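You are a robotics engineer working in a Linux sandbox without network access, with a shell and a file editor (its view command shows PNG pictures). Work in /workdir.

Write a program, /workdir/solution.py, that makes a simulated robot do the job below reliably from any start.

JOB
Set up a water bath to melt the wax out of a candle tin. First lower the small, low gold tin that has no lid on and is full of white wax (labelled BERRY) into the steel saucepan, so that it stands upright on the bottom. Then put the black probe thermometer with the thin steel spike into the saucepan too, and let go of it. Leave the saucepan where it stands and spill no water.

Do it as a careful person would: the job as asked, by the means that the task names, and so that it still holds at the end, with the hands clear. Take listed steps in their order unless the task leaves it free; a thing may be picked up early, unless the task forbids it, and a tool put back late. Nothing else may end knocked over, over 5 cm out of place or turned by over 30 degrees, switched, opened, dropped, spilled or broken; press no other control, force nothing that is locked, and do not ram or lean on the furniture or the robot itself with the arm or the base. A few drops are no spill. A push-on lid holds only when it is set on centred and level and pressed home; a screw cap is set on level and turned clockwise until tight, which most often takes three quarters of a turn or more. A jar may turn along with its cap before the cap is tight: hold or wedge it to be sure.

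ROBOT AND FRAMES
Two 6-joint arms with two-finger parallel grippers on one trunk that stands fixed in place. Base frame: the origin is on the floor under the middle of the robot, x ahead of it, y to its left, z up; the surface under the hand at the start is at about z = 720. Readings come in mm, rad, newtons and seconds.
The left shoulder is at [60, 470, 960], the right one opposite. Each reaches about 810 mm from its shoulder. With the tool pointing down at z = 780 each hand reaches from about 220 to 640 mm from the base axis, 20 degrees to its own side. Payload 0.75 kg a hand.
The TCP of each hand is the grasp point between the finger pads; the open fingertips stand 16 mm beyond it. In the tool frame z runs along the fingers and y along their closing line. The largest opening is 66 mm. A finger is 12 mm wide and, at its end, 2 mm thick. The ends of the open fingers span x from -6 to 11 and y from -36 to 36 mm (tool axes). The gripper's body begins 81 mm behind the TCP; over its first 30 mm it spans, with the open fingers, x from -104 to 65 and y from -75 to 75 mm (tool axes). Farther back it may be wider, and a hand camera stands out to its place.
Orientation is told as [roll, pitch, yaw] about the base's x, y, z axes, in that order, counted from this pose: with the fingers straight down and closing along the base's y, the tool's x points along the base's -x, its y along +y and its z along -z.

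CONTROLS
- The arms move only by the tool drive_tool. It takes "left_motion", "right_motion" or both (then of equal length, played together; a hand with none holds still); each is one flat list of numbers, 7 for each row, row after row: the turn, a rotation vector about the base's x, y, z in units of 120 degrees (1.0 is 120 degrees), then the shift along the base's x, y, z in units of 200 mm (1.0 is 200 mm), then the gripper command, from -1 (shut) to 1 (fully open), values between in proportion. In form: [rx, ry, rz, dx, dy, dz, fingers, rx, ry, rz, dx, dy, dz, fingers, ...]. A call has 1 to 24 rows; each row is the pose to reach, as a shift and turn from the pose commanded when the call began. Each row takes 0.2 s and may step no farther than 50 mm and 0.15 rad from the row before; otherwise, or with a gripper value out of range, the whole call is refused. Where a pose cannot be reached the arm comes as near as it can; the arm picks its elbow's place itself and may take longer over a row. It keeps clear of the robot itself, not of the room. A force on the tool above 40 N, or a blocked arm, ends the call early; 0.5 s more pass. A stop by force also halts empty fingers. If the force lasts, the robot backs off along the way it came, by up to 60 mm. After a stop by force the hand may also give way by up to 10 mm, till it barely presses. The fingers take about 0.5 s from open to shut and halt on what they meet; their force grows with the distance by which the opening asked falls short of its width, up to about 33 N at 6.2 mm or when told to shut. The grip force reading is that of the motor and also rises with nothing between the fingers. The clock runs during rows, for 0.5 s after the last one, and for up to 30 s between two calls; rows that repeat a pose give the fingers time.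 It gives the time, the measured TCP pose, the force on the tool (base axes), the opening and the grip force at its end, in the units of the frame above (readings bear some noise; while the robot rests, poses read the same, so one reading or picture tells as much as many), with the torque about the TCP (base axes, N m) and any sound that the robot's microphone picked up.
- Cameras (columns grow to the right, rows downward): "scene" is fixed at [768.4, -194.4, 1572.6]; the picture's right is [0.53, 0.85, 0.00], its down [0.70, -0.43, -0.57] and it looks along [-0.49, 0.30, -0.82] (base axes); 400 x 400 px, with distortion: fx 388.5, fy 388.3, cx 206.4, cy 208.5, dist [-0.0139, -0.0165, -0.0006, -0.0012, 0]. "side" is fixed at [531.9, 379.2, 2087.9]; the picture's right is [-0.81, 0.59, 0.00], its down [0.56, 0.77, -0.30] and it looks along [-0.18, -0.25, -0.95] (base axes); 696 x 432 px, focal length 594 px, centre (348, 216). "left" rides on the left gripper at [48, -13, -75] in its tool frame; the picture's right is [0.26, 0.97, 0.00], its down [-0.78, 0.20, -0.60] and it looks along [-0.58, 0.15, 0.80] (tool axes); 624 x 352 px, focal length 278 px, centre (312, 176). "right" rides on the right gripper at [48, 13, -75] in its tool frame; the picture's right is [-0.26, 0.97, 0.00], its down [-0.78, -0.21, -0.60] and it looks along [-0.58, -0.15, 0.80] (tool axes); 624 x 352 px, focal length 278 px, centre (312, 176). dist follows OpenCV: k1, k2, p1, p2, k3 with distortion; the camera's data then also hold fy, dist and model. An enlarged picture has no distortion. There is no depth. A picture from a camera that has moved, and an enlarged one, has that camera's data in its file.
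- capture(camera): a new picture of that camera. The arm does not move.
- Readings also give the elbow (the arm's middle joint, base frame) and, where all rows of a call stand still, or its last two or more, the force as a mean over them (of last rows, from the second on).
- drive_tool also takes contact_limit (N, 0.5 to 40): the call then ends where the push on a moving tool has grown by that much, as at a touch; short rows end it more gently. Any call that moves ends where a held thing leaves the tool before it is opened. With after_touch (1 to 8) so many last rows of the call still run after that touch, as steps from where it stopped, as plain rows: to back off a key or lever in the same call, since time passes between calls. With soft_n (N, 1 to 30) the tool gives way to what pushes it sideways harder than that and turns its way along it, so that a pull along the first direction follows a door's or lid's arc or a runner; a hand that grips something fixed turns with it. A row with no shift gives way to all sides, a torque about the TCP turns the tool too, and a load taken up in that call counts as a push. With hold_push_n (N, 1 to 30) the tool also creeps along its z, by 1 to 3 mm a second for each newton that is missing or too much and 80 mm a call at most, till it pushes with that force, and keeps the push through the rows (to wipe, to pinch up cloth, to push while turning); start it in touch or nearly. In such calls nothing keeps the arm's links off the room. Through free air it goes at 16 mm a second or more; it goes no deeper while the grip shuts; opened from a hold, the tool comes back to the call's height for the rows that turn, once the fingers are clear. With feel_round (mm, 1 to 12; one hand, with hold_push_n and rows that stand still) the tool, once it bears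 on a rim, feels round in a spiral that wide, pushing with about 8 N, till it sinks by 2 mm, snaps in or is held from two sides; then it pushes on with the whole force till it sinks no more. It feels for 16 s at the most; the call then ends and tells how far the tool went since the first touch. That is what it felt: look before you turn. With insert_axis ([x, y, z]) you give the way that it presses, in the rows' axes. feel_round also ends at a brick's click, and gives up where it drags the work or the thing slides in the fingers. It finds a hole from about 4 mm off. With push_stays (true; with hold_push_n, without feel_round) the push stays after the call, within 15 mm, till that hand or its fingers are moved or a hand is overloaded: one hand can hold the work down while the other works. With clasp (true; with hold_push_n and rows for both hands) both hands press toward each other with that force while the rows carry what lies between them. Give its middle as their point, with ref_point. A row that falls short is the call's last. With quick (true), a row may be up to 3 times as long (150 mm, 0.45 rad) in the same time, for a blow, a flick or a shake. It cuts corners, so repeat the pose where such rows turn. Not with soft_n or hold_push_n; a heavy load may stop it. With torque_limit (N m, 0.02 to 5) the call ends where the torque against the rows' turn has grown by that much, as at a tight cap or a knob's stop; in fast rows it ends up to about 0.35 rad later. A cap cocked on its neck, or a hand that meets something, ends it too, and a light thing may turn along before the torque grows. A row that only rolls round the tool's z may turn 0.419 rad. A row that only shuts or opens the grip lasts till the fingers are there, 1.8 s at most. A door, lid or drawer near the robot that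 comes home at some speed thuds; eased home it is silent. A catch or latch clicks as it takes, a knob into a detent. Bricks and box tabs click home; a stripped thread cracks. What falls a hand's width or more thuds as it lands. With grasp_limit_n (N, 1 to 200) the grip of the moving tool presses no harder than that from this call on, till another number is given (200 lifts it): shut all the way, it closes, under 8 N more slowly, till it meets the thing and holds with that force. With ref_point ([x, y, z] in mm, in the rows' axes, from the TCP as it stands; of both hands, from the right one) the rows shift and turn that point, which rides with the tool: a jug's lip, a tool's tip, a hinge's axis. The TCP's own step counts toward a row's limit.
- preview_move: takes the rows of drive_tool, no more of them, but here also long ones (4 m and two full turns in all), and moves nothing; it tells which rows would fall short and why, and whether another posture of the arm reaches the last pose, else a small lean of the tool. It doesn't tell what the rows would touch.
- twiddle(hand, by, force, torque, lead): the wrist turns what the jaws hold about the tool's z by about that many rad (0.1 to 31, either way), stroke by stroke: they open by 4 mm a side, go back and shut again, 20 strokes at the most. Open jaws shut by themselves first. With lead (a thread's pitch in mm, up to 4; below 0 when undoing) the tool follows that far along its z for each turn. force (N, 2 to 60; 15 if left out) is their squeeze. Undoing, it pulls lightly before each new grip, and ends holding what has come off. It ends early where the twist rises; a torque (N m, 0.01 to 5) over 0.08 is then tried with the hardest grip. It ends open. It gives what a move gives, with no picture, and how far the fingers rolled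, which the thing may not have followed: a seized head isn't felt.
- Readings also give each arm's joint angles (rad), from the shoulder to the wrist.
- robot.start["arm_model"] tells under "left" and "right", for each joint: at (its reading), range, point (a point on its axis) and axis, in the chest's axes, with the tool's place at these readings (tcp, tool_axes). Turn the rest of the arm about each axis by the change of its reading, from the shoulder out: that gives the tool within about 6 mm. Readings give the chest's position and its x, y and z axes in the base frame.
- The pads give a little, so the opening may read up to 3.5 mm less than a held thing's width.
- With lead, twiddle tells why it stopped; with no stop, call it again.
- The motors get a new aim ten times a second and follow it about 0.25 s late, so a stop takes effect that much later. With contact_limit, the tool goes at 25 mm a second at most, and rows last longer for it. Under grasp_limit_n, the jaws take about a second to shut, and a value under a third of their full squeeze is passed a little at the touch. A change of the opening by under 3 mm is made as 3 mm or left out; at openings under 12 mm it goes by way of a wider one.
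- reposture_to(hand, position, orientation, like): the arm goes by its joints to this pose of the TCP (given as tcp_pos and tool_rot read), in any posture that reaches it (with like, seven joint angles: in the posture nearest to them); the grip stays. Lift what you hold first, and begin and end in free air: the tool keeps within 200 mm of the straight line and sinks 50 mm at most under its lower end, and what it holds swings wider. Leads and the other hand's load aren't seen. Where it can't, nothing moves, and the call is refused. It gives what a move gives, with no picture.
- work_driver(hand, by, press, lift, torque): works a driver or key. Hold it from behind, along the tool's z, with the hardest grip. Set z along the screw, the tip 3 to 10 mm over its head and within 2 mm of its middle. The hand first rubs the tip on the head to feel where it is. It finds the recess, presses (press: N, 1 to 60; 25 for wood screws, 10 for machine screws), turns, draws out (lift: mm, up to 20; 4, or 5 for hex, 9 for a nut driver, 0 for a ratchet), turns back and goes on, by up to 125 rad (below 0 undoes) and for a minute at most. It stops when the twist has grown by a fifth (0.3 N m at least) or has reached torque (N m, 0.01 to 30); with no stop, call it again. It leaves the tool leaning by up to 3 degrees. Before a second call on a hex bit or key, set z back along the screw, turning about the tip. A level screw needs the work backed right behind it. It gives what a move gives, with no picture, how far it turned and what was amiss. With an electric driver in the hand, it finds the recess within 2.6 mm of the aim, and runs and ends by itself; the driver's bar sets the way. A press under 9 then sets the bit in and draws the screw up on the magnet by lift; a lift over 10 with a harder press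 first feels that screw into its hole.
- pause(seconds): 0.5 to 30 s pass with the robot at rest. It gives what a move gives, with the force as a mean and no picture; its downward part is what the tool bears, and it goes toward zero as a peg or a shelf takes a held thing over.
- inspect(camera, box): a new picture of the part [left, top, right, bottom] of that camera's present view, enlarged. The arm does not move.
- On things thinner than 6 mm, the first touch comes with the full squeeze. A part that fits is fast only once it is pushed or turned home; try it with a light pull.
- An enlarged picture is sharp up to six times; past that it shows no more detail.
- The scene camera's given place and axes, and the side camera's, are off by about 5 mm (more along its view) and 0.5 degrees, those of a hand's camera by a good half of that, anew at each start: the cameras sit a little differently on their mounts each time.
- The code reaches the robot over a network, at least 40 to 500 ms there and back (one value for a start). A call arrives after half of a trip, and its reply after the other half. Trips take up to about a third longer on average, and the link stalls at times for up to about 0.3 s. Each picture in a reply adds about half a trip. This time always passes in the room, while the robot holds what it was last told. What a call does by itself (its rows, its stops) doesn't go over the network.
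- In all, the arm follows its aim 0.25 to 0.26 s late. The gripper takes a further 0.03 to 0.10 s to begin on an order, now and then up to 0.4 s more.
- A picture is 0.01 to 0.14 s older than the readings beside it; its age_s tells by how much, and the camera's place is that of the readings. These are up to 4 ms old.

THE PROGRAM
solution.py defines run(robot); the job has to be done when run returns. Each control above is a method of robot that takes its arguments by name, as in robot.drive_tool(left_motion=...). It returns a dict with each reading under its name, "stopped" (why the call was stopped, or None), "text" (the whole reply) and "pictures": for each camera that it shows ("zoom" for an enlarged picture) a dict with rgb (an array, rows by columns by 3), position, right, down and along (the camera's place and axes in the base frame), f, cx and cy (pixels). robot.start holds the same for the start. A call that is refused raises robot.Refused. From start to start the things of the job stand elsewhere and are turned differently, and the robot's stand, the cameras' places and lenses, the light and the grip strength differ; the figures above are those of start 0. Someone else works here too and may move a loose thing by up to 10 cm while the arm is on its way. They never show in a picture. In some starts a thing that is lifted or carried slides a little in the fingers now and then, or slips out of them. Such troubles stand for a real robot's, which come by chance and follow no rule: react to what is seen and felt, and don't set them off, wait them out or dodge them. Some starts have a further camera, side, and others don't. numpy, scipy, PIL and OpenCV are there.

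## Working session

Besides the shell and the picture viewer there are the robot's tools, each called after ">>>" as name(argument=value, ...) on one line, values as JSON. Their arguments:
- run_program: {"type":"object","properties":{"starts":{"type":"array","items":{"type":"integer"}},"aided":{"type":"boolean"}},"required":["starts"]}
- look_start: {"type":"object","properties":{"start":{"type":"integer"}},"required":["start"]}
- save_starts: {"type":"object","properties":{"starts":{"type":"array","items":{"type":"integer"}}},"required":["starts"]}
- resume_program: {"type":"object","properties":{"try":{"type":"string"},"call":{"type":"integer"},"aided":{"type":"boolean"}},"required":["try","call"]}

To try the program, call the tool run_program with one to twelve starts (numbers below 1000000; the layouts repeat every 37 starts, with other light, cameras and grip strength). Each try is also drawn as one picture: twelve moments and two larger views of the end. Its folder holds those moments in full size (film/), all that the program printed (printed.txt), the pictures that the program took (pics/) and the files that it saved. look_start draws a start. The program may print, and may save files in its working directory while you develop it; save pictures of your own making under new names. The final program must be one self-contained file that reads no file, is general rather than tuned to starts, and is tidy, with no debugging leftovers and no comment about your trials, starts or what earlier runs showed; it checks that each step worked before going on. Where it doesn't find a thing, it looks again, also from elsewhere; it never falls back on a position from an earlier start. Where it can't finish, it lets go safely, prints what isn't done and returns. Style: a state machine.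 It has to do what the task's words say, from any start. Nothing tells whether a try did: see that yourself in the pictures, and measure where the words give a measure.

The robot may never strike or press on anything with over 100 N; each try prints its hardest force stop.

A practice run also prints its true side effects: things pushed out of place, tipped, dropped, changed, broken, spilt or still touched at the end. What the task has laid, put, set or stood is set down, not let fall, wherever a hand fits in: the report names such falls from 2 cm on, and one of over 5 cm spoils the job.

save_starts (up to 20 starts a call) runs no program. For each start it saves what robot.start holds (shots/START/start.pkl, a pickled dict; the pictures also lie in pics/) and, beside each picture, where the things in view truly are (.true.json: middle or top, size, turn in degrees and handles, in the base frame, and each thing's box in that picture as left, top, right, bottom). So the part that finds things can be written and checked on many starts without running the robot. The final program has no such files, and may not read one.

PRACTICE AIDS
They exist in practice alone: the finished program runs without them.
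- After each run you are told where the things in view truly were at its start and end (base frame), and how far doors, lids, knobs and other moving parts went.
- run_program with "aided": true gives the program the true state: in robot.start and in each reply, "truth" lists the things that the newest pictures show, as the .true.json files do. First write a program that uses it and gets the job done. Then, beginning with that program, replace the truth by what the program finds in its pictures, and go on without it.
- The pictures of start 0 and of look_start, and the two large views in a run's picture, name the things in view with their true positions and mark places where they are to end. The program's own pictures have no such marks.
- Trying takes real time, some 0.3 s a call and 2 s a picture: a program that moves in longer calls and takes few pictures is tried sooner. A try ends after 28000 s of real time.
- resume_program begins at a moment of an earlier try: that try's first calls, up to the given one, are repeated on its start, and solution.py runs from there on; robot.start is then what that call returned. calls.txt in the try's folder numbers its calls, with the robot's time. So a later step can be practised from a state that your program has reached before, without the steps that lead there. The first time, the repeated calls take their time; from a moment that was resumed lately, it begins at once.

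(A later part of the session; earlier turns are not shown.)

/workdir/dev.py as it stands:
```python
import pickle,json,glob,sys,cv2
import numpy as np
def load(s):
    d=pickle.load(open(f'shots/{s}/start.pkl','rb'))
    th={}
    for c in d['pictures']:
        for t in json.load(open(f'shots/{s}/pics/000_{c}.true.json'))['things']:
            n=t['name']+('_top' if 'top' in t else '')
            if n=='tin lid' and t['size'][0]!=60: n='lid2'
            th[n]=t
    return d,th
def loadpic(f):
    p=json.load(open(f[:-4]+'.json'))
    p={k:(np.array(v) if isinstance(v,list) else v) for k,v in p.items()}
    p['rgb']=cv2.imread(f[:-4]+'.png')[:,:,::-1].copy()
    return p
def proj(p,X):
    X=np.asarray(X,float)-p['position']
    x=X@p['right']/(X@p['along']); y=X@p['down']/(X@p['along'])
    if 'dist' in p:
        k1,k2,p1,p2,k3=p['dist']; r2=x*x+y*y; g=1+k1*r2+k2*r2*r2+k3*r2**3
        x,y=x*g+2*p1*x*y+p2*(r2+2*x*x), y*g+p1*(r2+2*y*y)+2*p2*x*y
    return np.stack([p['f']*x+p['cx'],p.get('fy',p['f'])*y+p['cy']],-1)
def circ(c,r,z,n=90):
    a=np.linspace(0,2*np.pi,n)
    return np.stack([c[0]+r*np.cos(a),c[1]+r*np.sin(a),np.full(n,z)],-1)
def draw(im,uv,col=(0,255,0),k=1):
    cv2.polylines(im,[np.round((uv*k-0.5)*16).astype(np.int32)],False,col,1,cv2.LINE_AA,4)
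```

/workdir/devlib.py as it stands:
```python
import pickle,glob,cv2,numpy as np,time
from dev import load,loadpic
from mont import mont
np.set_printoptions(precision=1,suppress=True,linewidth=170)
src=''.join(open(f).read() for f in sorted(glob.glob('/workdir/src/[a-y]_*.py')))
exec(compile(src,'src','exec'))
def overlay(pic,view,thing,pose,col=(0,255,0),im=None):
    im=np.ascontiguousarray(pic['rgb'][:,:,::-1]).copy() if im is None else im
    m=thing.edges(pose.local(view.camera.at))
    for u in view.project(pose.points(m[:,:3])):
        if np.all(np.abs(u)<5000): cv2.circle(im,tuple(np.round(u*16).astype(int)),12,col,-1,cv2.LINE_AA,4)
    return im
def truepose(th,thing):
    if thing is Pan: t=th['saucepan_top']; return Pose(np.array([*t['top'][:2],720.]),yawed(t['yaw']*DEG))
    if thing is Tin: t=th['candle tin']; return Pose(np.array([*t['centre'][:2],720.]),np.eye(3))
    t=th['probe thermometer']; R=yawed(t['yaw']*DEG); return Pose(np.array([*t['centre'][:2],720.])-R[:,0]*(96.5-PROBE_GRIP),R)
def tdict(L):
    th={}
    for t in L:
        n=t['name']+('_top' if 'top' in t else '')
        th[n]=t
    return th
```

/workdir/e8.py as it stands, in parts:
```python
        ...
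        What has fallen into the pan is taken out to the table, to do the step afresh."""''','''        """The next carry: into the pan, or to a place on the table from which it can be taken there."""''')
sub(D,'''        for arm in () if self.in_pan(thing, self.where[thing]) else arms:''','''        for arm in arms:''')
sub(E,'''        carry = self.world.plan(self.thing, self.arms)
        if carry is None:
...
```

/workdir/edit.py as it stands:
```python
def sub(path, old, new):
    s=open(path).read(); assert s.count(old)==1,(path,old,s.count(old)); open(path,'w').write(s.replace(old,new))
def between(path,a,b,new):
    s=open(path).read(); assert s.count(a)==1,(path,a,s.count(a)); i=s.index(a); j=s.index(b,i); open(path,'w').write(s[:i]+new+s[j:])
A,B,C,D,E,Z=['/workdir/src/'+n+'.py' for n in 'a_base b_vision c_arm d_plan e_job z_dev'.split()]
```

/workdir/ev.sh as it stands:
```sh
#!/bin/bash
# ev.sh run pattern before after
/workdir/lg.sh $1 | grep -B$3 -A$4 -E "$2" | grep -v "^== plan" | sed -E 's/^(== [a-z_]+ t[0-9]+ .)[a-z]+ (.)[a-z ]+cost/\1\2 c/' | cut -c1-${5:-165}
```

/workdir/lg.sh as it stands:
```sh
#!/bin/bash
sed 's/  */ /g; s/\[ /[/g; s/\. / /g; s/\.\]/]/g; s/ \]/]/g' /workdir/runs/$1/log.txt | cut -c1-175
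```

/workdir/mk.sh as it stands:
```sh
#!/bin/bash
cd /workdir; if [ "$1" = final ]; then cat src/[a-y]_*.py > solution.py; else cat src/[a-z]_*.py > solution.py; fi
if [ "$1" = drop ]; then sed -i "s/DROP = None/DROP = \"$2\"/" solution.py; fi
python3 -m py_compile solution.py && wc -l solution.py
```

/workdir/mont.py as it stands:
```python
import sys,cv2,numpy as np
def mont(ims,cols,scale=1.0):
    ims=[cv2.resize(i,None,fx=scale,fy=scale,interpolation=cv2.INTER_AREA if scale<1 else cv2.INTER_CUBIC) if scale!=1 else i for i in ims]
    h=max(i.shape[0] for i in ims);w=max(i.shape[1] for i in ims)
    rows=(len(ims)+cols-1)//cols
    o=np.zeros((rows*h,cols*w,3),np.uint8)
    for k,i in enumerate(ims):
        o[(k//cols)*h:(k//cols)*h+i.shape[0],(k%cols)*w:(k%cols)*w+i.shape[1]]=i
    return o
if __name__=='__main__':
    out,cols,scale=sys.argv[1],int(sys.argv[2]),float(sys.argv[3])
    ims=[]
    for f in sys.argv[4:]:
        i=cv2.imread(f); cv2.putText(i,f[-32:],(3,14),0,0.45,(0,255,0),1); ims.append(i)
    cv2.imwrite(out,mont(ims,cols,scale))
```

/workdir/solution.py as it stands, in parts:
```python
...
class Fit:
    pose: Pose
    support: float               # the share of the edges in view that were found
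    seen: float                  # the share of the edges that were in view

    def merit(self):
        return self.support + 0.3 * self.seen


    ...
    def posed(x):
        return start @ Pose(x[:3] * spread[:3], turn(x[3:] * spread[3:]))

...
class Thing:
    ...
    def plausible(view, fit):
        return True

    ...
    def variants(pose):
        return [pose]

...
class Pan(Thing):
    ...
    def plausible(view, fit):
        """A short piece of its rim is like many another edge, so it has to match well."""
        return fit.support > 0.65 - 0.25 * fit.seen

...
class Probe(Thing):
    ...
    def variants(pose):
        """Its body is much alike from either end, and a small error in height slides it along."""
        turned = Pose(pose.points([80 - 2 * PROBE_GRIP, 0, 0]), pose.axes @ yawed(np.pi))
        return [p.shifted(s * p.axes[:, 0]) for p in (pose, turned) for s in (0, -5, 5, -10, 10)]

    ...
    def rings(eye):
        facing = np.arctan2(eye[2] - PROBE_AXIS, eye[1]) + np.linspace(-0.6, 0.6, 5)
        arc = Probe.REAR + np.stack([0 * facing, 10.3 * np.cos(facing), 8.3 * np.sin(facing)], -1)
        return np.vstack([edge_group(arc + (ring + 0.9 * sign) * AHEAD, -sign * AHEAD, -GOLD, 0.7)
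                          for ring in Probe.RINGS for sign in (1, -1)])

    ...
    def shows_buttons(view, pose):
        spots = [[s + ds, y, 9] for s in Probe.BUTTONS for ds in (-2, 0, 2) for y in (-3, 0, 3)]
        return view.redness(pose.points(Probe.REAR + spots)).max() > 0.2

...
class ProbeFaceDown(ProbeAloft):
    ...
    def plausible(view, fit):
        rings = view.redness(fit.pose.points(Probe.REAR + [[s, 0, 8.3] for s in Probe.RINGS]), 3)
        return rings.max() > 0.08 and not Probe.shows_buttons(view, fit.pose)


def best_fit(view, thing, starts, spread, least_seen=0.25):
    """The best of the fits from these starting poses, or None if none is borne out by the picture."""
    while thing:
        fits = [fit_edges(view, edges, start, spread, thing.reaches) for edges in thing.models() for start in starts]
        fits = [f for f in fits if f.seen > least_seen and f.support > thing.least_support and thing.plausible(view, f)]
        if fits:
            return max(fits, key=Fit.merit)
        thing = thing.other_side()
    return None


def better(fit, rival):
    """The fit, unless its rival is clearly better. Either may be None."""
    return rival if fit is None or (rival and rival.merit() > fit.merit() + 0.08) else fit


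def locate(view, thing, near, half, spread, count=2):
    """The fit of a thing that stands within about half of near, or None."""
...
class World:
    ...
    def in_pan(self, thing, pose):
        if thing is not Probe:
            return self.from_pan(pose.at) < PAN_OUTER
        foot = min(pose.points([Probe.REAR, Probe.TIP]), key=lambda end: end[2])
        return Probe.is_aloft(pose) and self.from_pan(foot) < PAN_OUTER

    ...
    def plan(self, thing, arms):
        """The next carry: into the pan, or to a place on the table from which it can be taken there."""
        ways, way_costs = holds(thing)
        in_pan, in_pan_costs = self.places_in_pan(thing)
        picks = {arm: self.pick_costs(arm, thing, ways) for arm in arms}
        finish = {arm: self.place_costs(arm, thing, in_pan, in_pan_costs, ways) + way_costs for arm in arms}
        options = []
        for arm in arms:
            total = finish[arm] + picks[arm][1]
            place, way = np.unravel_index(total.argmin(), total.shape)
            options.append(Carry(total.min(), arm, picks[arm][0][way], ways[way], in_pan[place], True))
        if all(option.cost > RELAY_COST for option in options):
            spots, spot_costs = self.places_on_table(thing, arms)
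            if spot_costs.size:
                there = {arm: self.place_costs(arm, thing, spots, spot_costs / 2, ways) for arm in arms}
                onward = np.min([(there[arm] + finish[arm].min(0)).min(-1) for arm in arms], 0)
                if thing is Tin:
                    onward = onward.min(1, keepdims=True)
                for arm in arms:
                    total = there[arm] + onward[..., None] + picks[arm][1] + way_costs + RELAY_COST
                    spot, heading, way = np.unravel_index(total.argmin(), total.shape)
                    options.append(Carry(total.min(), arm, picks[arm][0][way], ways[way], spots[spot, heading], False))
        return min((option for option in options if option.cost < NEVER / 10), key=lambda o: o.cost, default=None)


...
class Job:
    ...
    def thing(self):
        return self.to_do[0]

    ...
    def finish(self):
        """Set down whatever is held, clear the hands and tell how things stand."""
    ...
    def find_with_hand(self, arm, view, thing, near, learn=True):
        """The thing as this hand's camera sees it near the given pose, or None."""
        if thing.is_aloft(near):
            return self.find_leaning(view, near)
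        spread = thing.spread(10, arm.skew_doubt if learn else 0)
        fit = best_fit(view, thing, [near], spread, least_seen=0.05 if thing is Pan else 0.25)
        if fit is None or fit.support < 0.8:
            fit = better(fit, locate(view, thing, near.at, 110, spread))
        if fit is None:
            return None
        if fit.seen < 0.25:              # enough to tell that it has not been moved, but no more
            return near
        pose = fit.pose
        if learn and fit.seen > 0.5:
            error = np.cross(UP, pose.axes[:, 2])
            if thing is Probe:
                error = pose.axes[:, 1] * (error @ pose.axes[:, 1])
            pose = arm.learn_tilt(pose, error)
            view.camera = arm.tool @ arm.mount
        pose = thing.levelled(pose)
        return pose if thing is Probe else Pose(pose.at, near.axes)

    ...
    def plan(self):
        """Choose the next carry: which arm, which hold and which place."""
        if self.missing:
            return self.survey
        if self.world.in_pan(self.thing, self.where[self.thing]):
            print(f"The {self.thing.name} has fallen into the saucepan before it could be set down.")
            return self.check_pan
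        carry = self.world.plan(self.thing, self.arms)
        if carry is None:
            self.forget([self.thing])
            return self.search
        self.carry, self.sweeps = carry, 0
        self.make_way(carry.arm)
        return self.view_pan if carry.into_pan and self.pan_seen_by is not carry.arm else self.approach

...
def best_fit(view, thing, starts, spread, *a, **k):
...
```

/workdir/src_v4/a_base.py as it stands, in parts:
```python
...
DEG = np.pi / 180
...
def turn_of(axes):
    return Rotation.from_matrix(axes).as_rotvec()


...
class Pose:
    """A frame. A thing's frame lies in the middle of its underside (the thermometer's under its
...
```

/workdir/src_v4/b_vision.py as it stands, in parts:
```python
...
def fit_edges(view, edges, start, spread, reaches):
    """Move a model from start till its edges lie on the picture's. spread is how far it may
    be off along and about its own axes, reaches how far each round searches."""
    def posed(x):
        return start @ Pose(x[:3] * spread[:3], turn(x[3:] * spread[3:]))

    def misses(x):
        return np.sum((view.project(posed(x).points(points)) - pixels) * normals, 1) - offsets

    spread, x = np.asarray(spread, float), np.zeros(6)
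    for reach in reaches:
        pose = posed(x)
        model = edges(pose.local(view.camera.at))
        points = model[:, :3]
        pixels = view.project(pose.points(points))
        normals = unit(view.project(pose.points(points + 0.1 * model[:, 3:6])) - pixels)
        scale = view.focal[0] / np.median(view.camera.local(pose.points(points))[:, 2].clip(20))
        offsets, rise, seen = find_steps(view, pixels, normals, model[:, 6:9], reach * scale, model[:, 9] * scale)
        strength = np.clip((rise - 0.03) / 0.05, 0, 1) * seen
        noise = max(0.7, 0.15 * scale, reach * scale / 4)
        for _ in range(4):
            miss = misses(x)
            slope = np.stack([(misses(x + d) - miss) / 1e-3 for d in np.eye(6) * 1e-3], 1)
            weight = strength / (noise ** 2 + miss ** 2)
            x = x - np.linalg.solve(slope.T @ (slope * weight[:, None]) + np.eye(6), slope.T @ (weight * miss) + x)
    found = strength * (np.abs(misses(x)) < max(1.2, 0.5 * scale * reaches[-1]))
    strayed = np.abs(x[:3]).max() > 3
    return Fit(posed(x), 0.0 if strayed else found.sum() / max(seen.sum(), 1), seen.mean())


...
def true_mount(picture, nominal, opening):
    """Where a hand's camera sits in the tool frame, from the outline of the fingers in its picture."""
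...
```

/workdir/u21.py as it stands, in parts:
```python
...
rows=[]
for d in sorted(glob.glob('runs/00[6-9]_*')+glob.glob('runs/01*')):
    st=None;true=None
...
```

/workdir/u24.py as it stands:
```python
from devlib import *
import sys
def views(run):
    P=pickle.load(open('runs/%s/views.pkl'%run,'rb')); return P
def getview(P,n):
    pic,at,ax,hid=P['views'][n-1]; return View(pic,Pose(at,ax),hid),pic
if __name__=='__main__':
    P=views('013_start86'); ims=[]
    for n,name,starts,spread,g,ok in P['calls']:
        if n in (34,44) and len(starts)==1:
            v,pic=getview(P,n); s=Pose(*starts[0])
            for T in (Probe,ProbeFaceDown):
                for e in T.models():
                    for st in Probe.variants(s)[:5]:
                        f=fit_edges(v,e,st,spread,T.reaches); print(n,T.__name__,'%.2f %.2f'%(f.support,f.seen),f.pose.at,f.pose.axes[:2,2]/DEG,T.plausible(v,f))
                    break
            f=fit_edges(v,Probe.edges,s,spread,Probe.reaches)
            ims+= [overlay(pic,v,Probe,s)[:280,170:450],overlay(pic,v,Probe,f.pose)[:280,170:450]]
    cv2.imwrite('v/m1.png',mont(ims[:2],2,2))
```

View /workdir/v/m1.png

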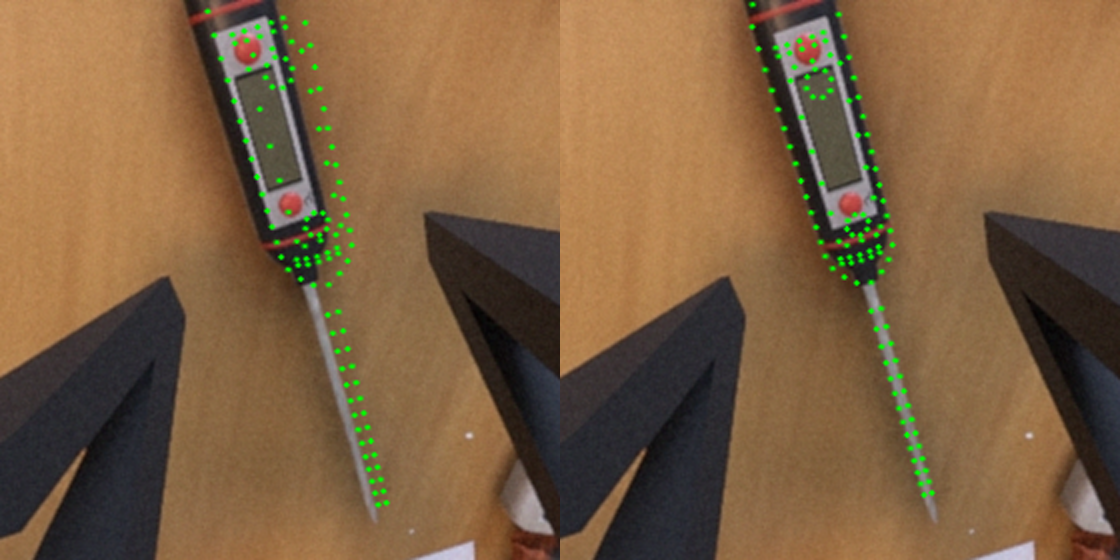

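```bash
cd /workdir && ./ev.sh 013_start86 "== grasp t(260|1126)" 13 6 185
```

```text
 r t252 cmd [1.5 9.9 -41] [-3 -2.8 -0.6] got [3.6 6.8 -40.6] [-2.9 -3 -0.5] at [537.1 -43 760.4] F [-24 -22 4] op 49.9 
 r t252 cmd [-2.2 3 0.1] [-0.2 0.2 -0.2] got [-1.2 4.3 0] [0.1 0 0] at [535.9 -38.7 760.4] F [-26 -26 4] op 49.9 
 fit o088 therm ok sup 0.88 seen 0.95 [539.3 -29.6 711.3] d [-2.3 1.1 6.2] n [-1.4 1.8] yaw -51
 r t254 cmd [0.4 5.3 -17.2] [-2 -1.2 -0.2] got [-2.4 3.6 -16.5] [-2.1 -0.8 -0.5] at [533.5 -35.1 743.9] F [-21 -22 6] op 49.9 
 r t255 cmd [2.5 1.4 0.8] [0 -0.3 0.3] got [0.2 0.1 -0.1] [0.1 -0.1 -0] at [533.7 -35 743.8] F [-20 -19 6] op 49.9 
 r t256 cmd [2.3 1.4 0.7] [-0 -0.3 0.3] got [1.9 1.5 0.4] [-0.1 -0.3 0.2] at [535.6 -33.5 744.2] F [-16 -16 5] op 49.9 
 r t256 cmd [-0 -0 -3] [0 0 0] got [1 0.8 0.2] [0.3 -0.4 0] at [536.6 -32.7 744.4] F [2 3 5] op 49.9 
 r t257 cmd [-0 -0 -3] [0 0 0] got [0.2 0.3 -0.7] [0.1 -0.1 0.1] at [536.8 -32.4 743.7] F [-2 -2 6] op 49.9 
 r t258 cmd [-0 -0 -3] [0 0 0] got [0 0 0] [0 0 0] at [536.8 -32.4 743.7] F [-2 -3 7] op 49.9 
 r t259 cmd [-0 -0 -3] [0 0 0] got [0.3 0.2 0] [0 -0 0] at [537.1 -32.2 743.7] F [8 9 10] op 50.4 
 r t260 cmd [-0 -0 -3] [0 0 0] got [0.1 0.2 0] [0.1 -0.2 0] at [537.2 -32 743.7] F [16 16 12] op 50.9 
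 r t260 cmd [0 0 2.5] [0 0 0] got [-0.1 0 0] [-0 0 0.1] at [537.1 -32 743.7] F [14 14 11] op 50.6 
 fit o089 therm ok sup 0.87 seen 0.96 [539 -28.1 712.6] d [1 -0 1] n [0 0] yaw -51
== grasp t260 rt c 18.9 src [539 -28.1 712.6] hold [3 -2.7 23.9] [15 0 0] place [320 40 720] 0 skew [6 -0.3 0]
 r t262 cmd [0 0 0] [0 0 0] got [0.4 0.3 -2.4] [0.3 -0.4 -0.3] at [537.5 -31.7 741.3] F [22 21 7] op 20.4 
 r t263 cmd [0 0 35] [0 0 0] got [-6.4 -7.2 1.1] [-2.1 1.9 0.3] at [531.1 -38.9 742.4] F [21 20 -10] op 20.4 
 r t265 cmd [6.4 7.2 33.9] [2.1 -2 -0] got [5.3 7.2 33.2] [1.9 -1.4 0.1] at [536.4 -31.7 775.6] F [-3 -2 -7] op 20.4 
 fit o090 therm ok sup 0.99 seen 0.95 [540.1 -24.7 748.2] d [2 3.1 1.2] n [1.9 -1.4] yaw -50
 fit o090 therm ok sup 0.99 seen 0.95 [540.2 -24.8 748.1] d [2.1 3 3.9] n [1.7 -1.2] yaw -50
== put_back t265 rt c 18.9 src [539 -28.1 712.6] hold [1.8 -7.6 27.4] [16.3 -2.3 -0.5] place [320 40 720] 0 skew [6 -0.3 0]
--
 r t1117 cmd [185.6 415.4 -169.6] [11.2 -7 -73.1] got [179.4 411.8 -167.9] [6.8 -1.8 -73.5] at [489.5 -55.9 886.7] F [-22 -22 -4] op 50.4 
 r t1118 cmd [6.2 3.6 -34.4] [1.7 -0.5 0.1] got [5.9 6.9 -29.8] [1.9 -1.3 -0.2] at [495.4 -49 856.9] F [4 5 6] op 50.4 
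 fit o396 therm ok sup 0.83 seen 1.00 [520.5 -49.7 710.8] d [2.6 3.8 -9.2] n [0 0] yaw -71
 r t1120 cmd [16.6 -16.3 -60.8] [-0.4 0.9 2.5] got [15.6 -15.6 -63.1] [-0.3 0.8 2.5] at [511 -64.6 793.8] F [5 6 6] op 50.4 
 fit o397 therm ok sup 0.90 seen 0.95 [516.6 -49.9 709.7] d [-3.9 -0.2 -1.1] n [-0.3 0.9] yaw -71
 r t1122 cmd [0.9 6 -30.8] [-0.8 -0.4 0.4] got [-2.4 0.4 -37.1] [-1 0.5 0.5] at [508.6 -64.2 756.7] F [-21 -19 5] op 50.4 
 r t1123 cmd [3.9 6.4 1.6] [0.2 -0.9 -0] got [4.2 7.3 2.5] [0.3 -1 -0.2] at [512.8 -56.9 759.2] F [-23 -22 4] op 50.4 
 fit o398 therm ok sup 0.94 seen 0.97 [514.6 -49.4 709.9] d [-1.6 -0.8 -0] n [-0.3 0.7] yaw -71
 r t1124 cmd [0.3 2.2 -19.6] [-0.8 -0.1 0.3] got [0.1 1.2 -19.4] [-1 0 0.6] at [512.9 -55.7 739.8] F [-21 -19 6] op 50.4 
 r t1125 cmd [-0 -0 -3] [0 0 0] got [0.6 0.5 -0.1] [0 -0.1 -0] at [513.5 -55.2 739.7] F [-23 -22 10] op 50.9 
 r t1126 cmd [-0 -0 -3] [0 0 0] got [0.6 0.6 -0.1] [0.1 -0.2 -0] at [514.1 -54.6 739.6] F [-24 -23 12] op 51.1 
 r t1126 cmd [0 0 3] [0 0 0] got [0.2 0.1 0] [0 -0 -0] at [514.3 -54.5 739.6] F [-19 -18 9] op 50.9 
 fit o399 therm ok sup 0.96 seen 0.96 [514.6 -48.9 709.9] d [0.3 -0.1 -0.1] n [0 0] yaw -71
== grasp t1126 rt c 13.1 src [514.6 -48.9 709.9] hold [4.2 -1.8 21.7] [10 7 -0.6] place [320 20 720] 0 skew [5.1 -0.6 0]
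 r t1128 cmd [0 0 0] [0 0 0] got [0.6 1.4 -1.8] [-0 -0.3 -0] at [514.9 -53.1 737.8] F [-24 -23 6] op 20.2 
 r t1129 cmd [0 0 35] [0 0 0] got [-4.6 -4.8 7.6] [-1.4 1.6 0.1] at [510.3 -57.9 745.4] F [15 14 -9] op 20.2 
 r t1130 cmd [4.6 4.8 27.4] [1.4 -1.6 0.1] got [3.6 3.4 21.7] [0.9 -1.1 -0.2] at [513.9 -54.5 767.1] F [-4 -4 -9] op 20.2 
 fit o400 therm ok sup 0.99 seen 0.96 [516.6 -47.7 740.3] d [1.6 2.3 0.9] n [1.1 -1.2] yaw -71
 fit o400 therm ok sup 0.99 seen 0.96 [516.7 -47.8 740.2] d [1.7 2.3 3.6] n [1.1 -1] yaw -71
== put_back t1130 rt c 13.1 src [514.6 -48.9 709.9] hold [4.8 -5.2 26.9] [10.3 5 -0.4] place [320 20 720] 0 skew [5.1 -0.6 0]
```

```bash
cd /workdir && cat > u25.py <<'E'
from u24 import *
import sys
def mount_fit(pic,nominal,opening):
    global fit_edges
    import devlib
    keep=[]; f0=devlib.fit_edges
    def spy(*a):
        f=f0(*a); keep.append(f); return f
    devlib.fit_edges=spy
    try: m=devlib.true_mount(pic,nominal,opening)
    finally: devlib.fit_edges=f0
    return m,keep[0]
def nominal_of(side):
    s=1 if side=='left' else -1
    ax=np.array([[0.26*s,0.97,0],[-0.78,0.205*s,-0.6],[-0.58,0.15*s,0.8]]).T
    u,_,v=np.linalg.svd(ax); return Pose(np.array([48,-13*s,-75.]),u@v)
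run=sys.argv[1]; P=views(run)
L=open('runs/%s/log.txt'%run).read().split('\n')
import re
op={'l':66,'r':66}; last='l'; ops={}
for l in L:
    m=re.match(r'\s+([lr]) t\d+ cmd.* op ([\d.]+)',l)
    if m: last=m[1]; op[last]=float(m[2])
    m=re.match(r'\s+fit o(\d+)',l)
    if m: ops[int(m[1])]=(last,op[last])
for n in (1,2):
    pic,at,ax,_=P['views'][n-1]; m,f=mount_fit(pic,Pose(at,ax),66 if 1 else 0); print('start',n,at,'sup %.2f'%f.support,m and m.at-at)
    globals()['N%d'%n]=Pose(at,ax)
k=0
for n,(side,o) in ops.items():
    pic=P['views'][n-1][0]
    if pic['rgb'].shape[:2]!=(352,624) or o<45 or not P['views'][n-1][3] or side!=sys.argv[2]: continue
    nom=N1 if side=='l' else N2
    m,f=mount_fit(pic,nom,o); print(n,side,o,'sup %.2f'%f.support,m and m.at-nom.at, m and turn_of(m.axes@nom.axes.T)/DEG); k+=1
    if k>9: break
E
python3 u25.py 013_start86 r
```

```text
start 1 [ 48.4 -12.5 -74.8] sup 0.68 [-2.   2.  -0.4]
start 2 [ 46.8  12.6 -71.9] sup 0.00 None
33 r 49.9 sup 0.00 None None
34 r 49.9 sup 0.00 None None
35 r 49.9 sup 0.00 None None
43 r 49.9 sup 0.00 None None
44 r 49.9 sup 0.00 None None
45 r 49.9 sup 0.00 None None
53 r 49.9 sup 0.00 None None
54 r 49.9 sup 0.00 None None
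55 r 49.9 sup 0.00 None None
64 r 49.9 sup 0.00 None None
```

```bash
cd /workdir && cat > u26.py <<'E'
import devlib,glob,pickle,numpy as np
from devlib import *
s=devlib.src.replace('strayed = np.abs(x[:3]).max() > 3','strayed = False; LAST.append((x.copy(),found.sum() / max(seen.sum(), 1)))')
import types,sys
m=types.ModuleType('mm'); sys.modules['mm']=m; m.LAST=[]; exec(compile(s,'s','exec'),m.__dict__)
done=set(); R=[]
for d in sorted(glob.glob('runs/00[6-9]_*')+glob.glob('runs/01*')):
    st=int(d.split('start')[1])
    if st in done: continue
    done.add(st); P=pickle.load(open(d+'/views.pkl','rb'))
    for n in (0,1):
        pic,at,ax,_=P['views'][n]
        r=m.true_mount(pic,m.Pose(at,ax),66); x,sup=m.LAST[-1]
        R.append((np.abs(x[:3]).max(),st,n,sup,x,at,r and r.at))
for r in sorted(R,key=lambda r:-r[0])[:10]: print('%.1f'%r[0],r[1],r[2],'%.2f'%r[3],r[4],r[5],r[6])
print(len(R),'low support',[(r[1],r[2],round(r[3],2)) for r in R if r[3]<0.62])
T=np.array([r[6]-[48,-13 if r[2]==0 else 13,-75] for r in R if r[6] is not None]); N=np.array([r[5]-[48,-13 if r[2]==0 else 13,-75] for r in R if r[6] is not None])
print('fitted-design',T.mean(0),T.std(0),'given-design',N.mean(0),N.std(0),'fitted-given',(T-N).mean(0),(T-N).std(0))
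E
python3 u26.py
```

```text
3.1 86 1 0.99 [-2.8  0.7  3.1 -0.4 -0.5  0.1] [ 46.8  12.6 -71.9] [ 53.8  10.8 -79.6]
2.5 48 0 0.75 [ 2.5  1.  -2.1  0.   0.1  0.1] [ 48.1 -12.6 -74.8] [ 41.8 -15.  -69.4]
2.4 62 1 1.00 [ 2.4 -0.6 -1.7  0.9  0.5 -0.4] [ 48.1  13.1 -74.1] [ 42.2  14.6 -69.8]
2.1 57 0 0.92 [ 0.1 -1.  -2.1 -0.6  0.2  0.6] [ 48.2 -12.7 -75. ] [ 47.9 -10.3 -69.9]
2.0 41 0 0.93 [-2.   0.3  0.4  0.1 -0.4 -1. ] [ 48.  -12.8 -74.6] [ 53.1 -13.5 -75.5]
1.9 24 0 0.75 [ 1.9 -0.2 -0.6 -0.3  0.4 -1.3] [ 48.4 -12.6 -74.8] [ 43.6 -12.1 -73.4]
1.8 13 1 0.90 [ 1.3  0.8 -1.8  0.6  0.6 -1. ] [ 48.2  12.5 -74.2] [ 44.9  10.5 -69.6]
1.8 56 1 0.99 [ 1.8 -0.1 -0.5 -1.   0.   0.3] [ 48.2  12.8 -74.1] [ 43.6  13.  -72.7]
1.8 50 0 0.69 [-1.1  0.2 -1.8 -0.   0.4 -0.5] [ 48.  -12.8 -74.7] [ 50.7 -13.2 -70.1]
1.8 39 1 0.99 [ 0.4 -0.1  1.8 -0.4  0.3  0.7] [ 48.1  12.9 -74.1] [ 47.2  13.1 -78.6]
94 low support []
fitted-design [0.1 0.2 0.9] [2.3 1.8 2.4] given-design [0.2 0.1 0.5] [0.3 0.3 0.4] fitted-given [-0.1  0.1  0.3] [2.4 1.7 2.6]
```

```bash
cd /workdir && cat > e12.py <<'E'
from edit import *
sub(B,'''    strayed = np.abs(x[:3]).max() > 3
    return Fit(posed(x), 0.0 if strayed else found.sum() / max(seen.sum(), 1), seen.mean())
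''','''    return Fit(posed(x), found.sum() / max(seen.sum(), 1), seen.mean(), np.abs(x[:3]).max())
''')
sub(B,'''    seen: float                  # the share of the edges that were in view
''','''    seen: float                  # the share of the edges that were in view
    stray: float                 # how far it lies from its start, in units of the spread
''')
sub(B,'''        fits = [f for f in fits if f.seen > least_seen and f.support > thing.least_support and thing.plausible(view, f)]''',
'''        fits = [fit for fit in fits if fit.seen > least_seen and fit.support > thing.least_support
                and fit.stray < 3.2 and thing.plausible(view, fit)]''')
sub(B,'''        return rings.max() > 0.08 and not Probe.shows_buttons(view, fit.pose)
''','''        return fit.support > 0.8 - 0.4 * fit.seen and rings.max() > 0.08 and not Probe.shows_buttons(view, fit.pose)
''')
sub(E,'''        if fit is None or fit.support < 0.8:
            fit = better(fit, locate(''','''        if thing is Probe and (fit is None or fit.support < 0.8):
            fit = better(fit, best_fit(view, thing, thing.variants(near), spread))
        if fit is None or fit.support < 0.8:
            fit = better(fit, locate(''')
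E
python3 e12.py && ./mk.sh && python3 - <<'E'
import pickle
s=open('/workdir/solution.py').read()
model=pickle.load(open('/workdir/runs/013_start58/views.pkl','rb'))['model']
a='''        if self.world.in_pan(self.thing, self.where[self.thing]):
            print(f"The {self.thing.name} has fallen into the saucepan before it could be set down.")
            return self.check_pan
'''
assert a in s; s=s.replace(a,'')
a='''        for arm in arms:
            total = finish[arm]'''
assert a in s; s=s.replace(a,'''        for arm in () if self.in_pan(thing, self.where[thing]) else arms:
            total = finish[arm]''')
s+='''
class Proxy:
    def __init__(self, robot):
        self._r = robot; st = dict(robot.start); pics = {}
        for c in ("scene", "left", "right"):
            r = robot.capture(camera=c); st.update(r); pics[c] = r["pictures"][c]
        st["pictures"] = pics; st.setdefault("arm_model", %r); st.setdefault("chest position", [0, 0, 960]); self.start = st
    def __getattr__(self, k): return getattr(self._r, k)
_run2 = run
def run(robot): _run2(Proxy(robot))
''' % (model,)
open('/workdir/solution.py','w').write(s)
E
python3 -m py_compile solution.py; grep -c array solution.py; tail -4 solution.py | cut -c1-300
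```

```text
1538 solution.py
31
        st["pictures"] = pics; st.setdefault("arm_model", {'left': {'at': [0.87284, 0.11118, 0.0, 1.383, -0.00035, 1.65771, 0.87162], 'range': [[-3.05433, 3.05433], [-1.81514, 1.22173], [0.0, 0.0], [0.03491, 3.10669], [-3.05433, 3.05433], [-1.8326, 2.19911], [-3.05433, 3.05433]], 'point': [[60.0, 47
    def __getattr__(self, k): return getattr(self._r, k)
_run2 = run
def run(robot): _run2(Proxy(robot))
```

```bash
cd /workdir && ls && cat mk.sh && wc -l src/*.py && tail -60 solution.py
```

```text
__pycache__
dev.py
devlib.py
dg.sh
e1.py
e10.py
e11.py
e12.py
e2.py
e3.py
e4.py
e5.py
e6.py
e7.py
e8.py
e9.py
edit.py
ev.sh
lg.sh
lib0.py
mk.sh
mont.py
p0.py
pics
res.py
runs
shots
slides.py
solution.py
src
src_v1
src_v2
src_v3
src_v4
start0
t1.py
t2.py
t3.py
t4.py
t5.py
t6.py
t7.py
t8.py
t9.py
tools_list.py
u1.py
u10.py
u11.py
u12.py
u13.py
u14.py
u15.py
u16.py
u17.py
u18.py
u19.py
u2.py
u20.py
u21.py
u22.py
u23.py
u24.py
u25.py
u26.py
u3.py
u4.py
u5.py
u6.py
u7.py
u8.py
u9.py
v
#!/bin/bash
cd /workdir; if [ "$1" = final ]; then cat src/[a-y]_*.py > solution.py; else cat src/[a-z]_*.py > solution.py; fi
if [ "$1" = drop ]; then sed -i "s/DROP = None/DROP = \"$2\"/" solution.py; fi
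python3 -m py_compile solution.py && wc -l solution.py
  113 src/a_base.py
  476 src/b_vision.py
  212 src/c_arm.py
  263 src/d_plan.py
  415 src/e_job.py
   59 src/z_dev.py
 1538 total
    _init(self, picture, camera, hidden); self.rgb = picture["rgb"]; _n[0] += 1; self.n = _n[0]
    _views.append(({k: v for k, v in picture.items()}, self.camera.at, self.camera.axes, [np.array(h) for h in hidden]))
    self.im = np.ascontiguousarray(np.asarray(self.rgb)[:, :, ::-1]).copy(); cv2.imwrite("o%03d.jpg" % self.n, self.im)
View.__init__ = _vi
_bf = best_fit; _fe = fit_edges; _all = []; _calls = []
def fit_edges(*a):
    f = _fe(*a); _all.append(f); return f
def best_fit(view, thing, starts, spread, *a, **k):
    _all.clear(); starts = list(starts); f = _bf(view, thing, starts, spread, *a, **k)
    if not starts: L('  no starts'); return f
    g = f or max(_all, key=lambda x: x.support)
    _calls.append((view.n, thing.__name__, [(s.at, s.axes) for s in starts], list(spread), (g.pose.at, g.pose.axes), bool(f)))
    m = thing.edges(g.pose.local(view.camera.at))
    for u in view.project(g.pose.points(m[:, :3])):
        if np.all(np.abs(u) < 5000): cv2.circle(view.im, tuple(np.round(u * 16).astype(int)), 14, (0, 255, 0) if f else (0, 0, 255), -1, cv2.LINE_AA, 4)
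    cv2.imwrite("o%03d.jpg" % view.n, view.im)
    L("  fit o%03d %s %s sup %.2f seen %.2f" % (view.n, thing.name[:5], "ok" if f else "NO", g.support, g.seen), g.pose.at, "d", g.pose.at - starts[0].at, "n", g.pose.axes[:2, 2] / DEG, "yaw %.0f" % (g.pose.yaw / DEG))
    return f
_dr = Arm.drive; DROP = None; _left = [0]
def _drive(self, shifts, turns, *a, **k):
    if DROP and _seq[-1] in ("bring", "set_down") and _job[0].thing.__name__ == DROP and _job[0].carry.into_pan and _left[0] >= 0:
        _left[0] -= len(shifts)
        if _left[0] < 0:
            m = len(shifts) + _left[0] + 1; _dr(self, shifts[:m], turns[:m]); L("    TEST OPENING at", self.tool.at); print("test opening at", self.tool.at, "from pan %.0f" % _job[0].world.from_pan(self.tool.at))
            self.asked_opening = self.opening + 9; _dr(self, np.zeros((1, 3)), np.zeros((1, 3))); self.asked_opening = 0.0; _dr(self, np.zeros((3, 3)), np.zeros((3, 3)))
            return False
    r0 = {k: v for k, v in self.readings.items() if k.startswith(self.name)}; t0 = self.tool; ok = _dr(self, shifts, turns, *a, **k); t1 = self.tool; r = self.readings
    L("    %s t%.0f cmd" % (self.name[0], r["t"]), np.array(shifts[-1]), np.array(turns[-1]) / DEG, "got", t1.at - t0.at, turn_of(t1.axes @ t0.axes.T) / DEG, "at", t1.at, "F", np.round(r[self.name + "_force"]).astype(int), "op %.1f" % self.opening, r["stopped"] or "")
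    _moves.append((self.name, np.array(shifts), np.array(turns), r0, {k: v for k, v in r.items() if k.startswith(self.name)}, r['stopped']))
    return ok
Arm.drive = _drive
_seq = []
def _wrap(name):
    f = getattr(Job, name)
    def g(self):
        c = self.carry; _seq.append(name); _job[0] = self
        L("== %s t%.0f" % (name, self.readings["t"]), *([c.arm.name, self.to_do and self.thing.name, "cost %.1f" % c.cost, "src", c.source.at, "hold", c.hold.at, turn_of(c.hold.axes @ TOOL_DOWN) / DEG] + (["place", c.place.at, "%.0f" % (c.place.yaw / DEG)] if c.place else []) + ["skew", c.arm.skew / DEG] if c else []))
        r = f(self)
        if name == "finish":
            odd = [s for s in _seq if s not in ("survey", "plan", "view_pan", "approach", "grasp", "bring", "set_down", "release", "check_pan", "finish")]
            print("t%.0f" % self.readings["t"], "surveys", _seq.count("survey"), "approaches", _seq.count("approach"), "grasps", _seq.count("grasp"), *odd)
        return r
    setattr(Job, name, g)
for _name in "survey search plan view_pan approach grasp bring set_down release put_back lost recover check_pan finish".split(): _wrap(_name)
_main = run
def run(robot):
    _left[0] = int(np.random.default_rng(int(robot.start['pictures']['scene']['rgb'].sum())).integers(9, 27))
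    try: _main(robot)
    except Exception: L(traceback.format_exc()); raise
    finally: pickle.dump({"views": _views, "calls": _calls, "moves": _moves, "model": robot.start["arm_model"]}, open("views.pkl", "wb"))

class Proxy:
    def __init__(self, robot):
        self._r = robot; st = dict(robot.start); pics = {}
        for c in ("scene", "left", "right"):
            r = robot.capture(camera=c); st.update(r); pics[c] = r["pictures"][c]
        st["pictures"] = pics; st.setdefault("arm_model", {'left': {'at': [0.87284, 0.11118, 0.0, 1.383, -0.00035, 1.65771, 0.87162], 'range': [[-3.05433, 3.05433], [-1.81514, 1.22173], [0.0, 0.0], [0.03491, 3.10669], [-3.05433, 3.05433], [-1.8326, 2.19911], [-3.05433, 3.05433]], 'point': [[60.0, 470.0, -48.0], [60.0, 470.0, 0.0], [60.0, 470.0, 0.0], [119.4, 399.1, 291.5], [247.6, 246.4, 306.8], [311.7, 170.0, 314.5], [311.0, 170.8, 209.7]], 'axis': [[0.0, 0.0, -1.0], [0.7661, 0.6427, 0.0], [0.0, 0.0, 0.0], [0.7661, 0.6427, 0.0], [-0.6408, 0.7639, -0.0764], [0.7661, 0.6427, 0.0004], [0.0064, -0.0082, 0.9999]], 'slides': [False, False, False, False, False, False, False], 'tcp': [310.5, 171.6, 114.7], 'tool_axes': [[-1.0, 0.0003, 0.0056], [0.0004, 1.0, 0.0082], [-0.0056, 0.0082, -1.0]]}, 'right': {'at': [1.05854, 0.33196, 0.0, 1.06814, 0.00157, 1.75475, 1.05523], 'range': [[-3.05433, 3.05433], [-1.81514, 1.22173], [0.0, 0.0], [0.03491, 3.10669], [-3.05433, 3.05433], [-1.8326, 2.19911], [-3.05433, 3.05433]], 'point': [[60.0, -470.0, -48.1], [60.0, -470.0, 0.0], [60.0, -470.0, 0.0], [135.5, -335.7, 264.2], [232.1, -163.9, 298.2], [280.4, -78.0, 315.2], [279.6, -79.1, 210.4]], 'axis': [[0.0, 0.0, 1.0], [-0.8717, 0.4901, 0.0], [0.0, 0.0, 0.0], [-0.8717, 0.4901, 0.0], [0.483, 0.859, 0.1699], [-0.8718, 0.4899, 0.0016], [-0.0078, -0.0107, -0.9999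]], 'slides': [False, False, False, False, False, False, False], 'tcp': [278.9, -80.1, 115.4], 'tool_axes': [[-1.0, -0.0027, 0.0071], [-0.0028, 0.9999, -0.0107], [-0.007, -0.0107, -0.9999]]}}); st.setdefault("chest position", [0, 0, 960]); self.start = st
    def __getattr__(self, k): return getattr(self._r, k)
_run2 = run
def run(robot): _run2(Proxy(robot))
```

>>> resume_program(try="013_start58", call=63)

```text
start 58: the program ran to its end; ended at 1631 s after 1208 calls; force stops 0; side effects: tin berry was dropped, not set down; candle tin was let fall 13 cm into its place; picture: runs/014_start58/film.png
truly, at the start (base frame, mm): candle tin middle [401.0, -42.0, 738.0], turned 165.0 degrees; saucepan top [314.0, 120.0, 726.0], turned 92.0 degrees; probe thermometer middle [357.0, -145.0, 728.0], turned -156.0 degrees; saucepan middle [312.0, 192.0, 763.0], turned 92.0 degrees; tin lid middle [300.0, -300.0, 726.0], turned -90.0 degrees; crumpled tissue middle [505.0, 24.0, 729.0], its own corners [[478.0, 60.0, 726.0], [484.0, -3.0, 720.0], [532.0, -6.0, 720.0], [526.0, 49.0, 721.0]], 61% lying open
truly, at the end (base frame, mm): candle tin middle [321.0, 126.0, 744.0], turned 40.0 degrees; saucepan top [314.0, 120.0, 726.0], turned 92.0 degrees; probe thermometer middle [357.0, -145.0, 728.0], turned -156.0 degrees; saucepan middle [312.0, 192.0, 763.0], turned 92.0 degrees; tin lid middle [300.0, -300.0, 726.0], turned -90.0 degrees; spoon middle [490.0, -485.0, 729.0], turned 6.0 degrees; fresh tissue middle [479.0, -600.0, 721.0], its own corners [[430.0, -545.0, 721.0], [420.0, -644.0, 720.0], [523.0, -655.0, 720.0], [532.0, -556.0, 720.0]], 100% lying open; notebook cover middle [538.0, -340.0, 726.0], turned to -0.0 degrees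 (shut 0.0, open 178.0); notebook middle [538.0, -340.0, 723.0], turned -76.0 degrees
truly, parts that move: gas knob turns from 0 (shut) to -120 (open) degrees: -0 at the start, -0 to -0 on the way, -0 at the end; scale power button slides from 0 (shut) to 1 (open) mm: -0 at the start, -0 to -0 on the way, -0 at the end; scale tare button slides from 0 (shut) to 1 (open) mm: -0 at the start, -0 to -0 on the way, -0 at the end; scale light button slides from 0 (shut) to 1 (open) mm: -0 at the start, -0 to -0 on the way, -0 at the end; lighter button slides from 0 (shut) to 4 (open) mm: -0 at the start, -0 to -0 on the way, -0 at the end; notebook cover turns from 0 (shut) to 178 (open) degrees: -0 at the start, -0 to -0 on the way, -0 at the end; thermometer hold button slides from 0 (shut) to 1 (open) mm: -0 at the start, -0 to -0 on the way, -0 at the end; thermometer power button slides from 0 (shut) to 1 (open) mm: -0 at the start, -0 to -0 on the way, -0 at the end
Not done: not seen to be in the saucepan: candle tin, thermometer
t1631 surveys 5 approaches 36 grasps 36 put_back put_back put_back search put_back search lost recover lost recover lost recover lost recover lost recover put_back
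```

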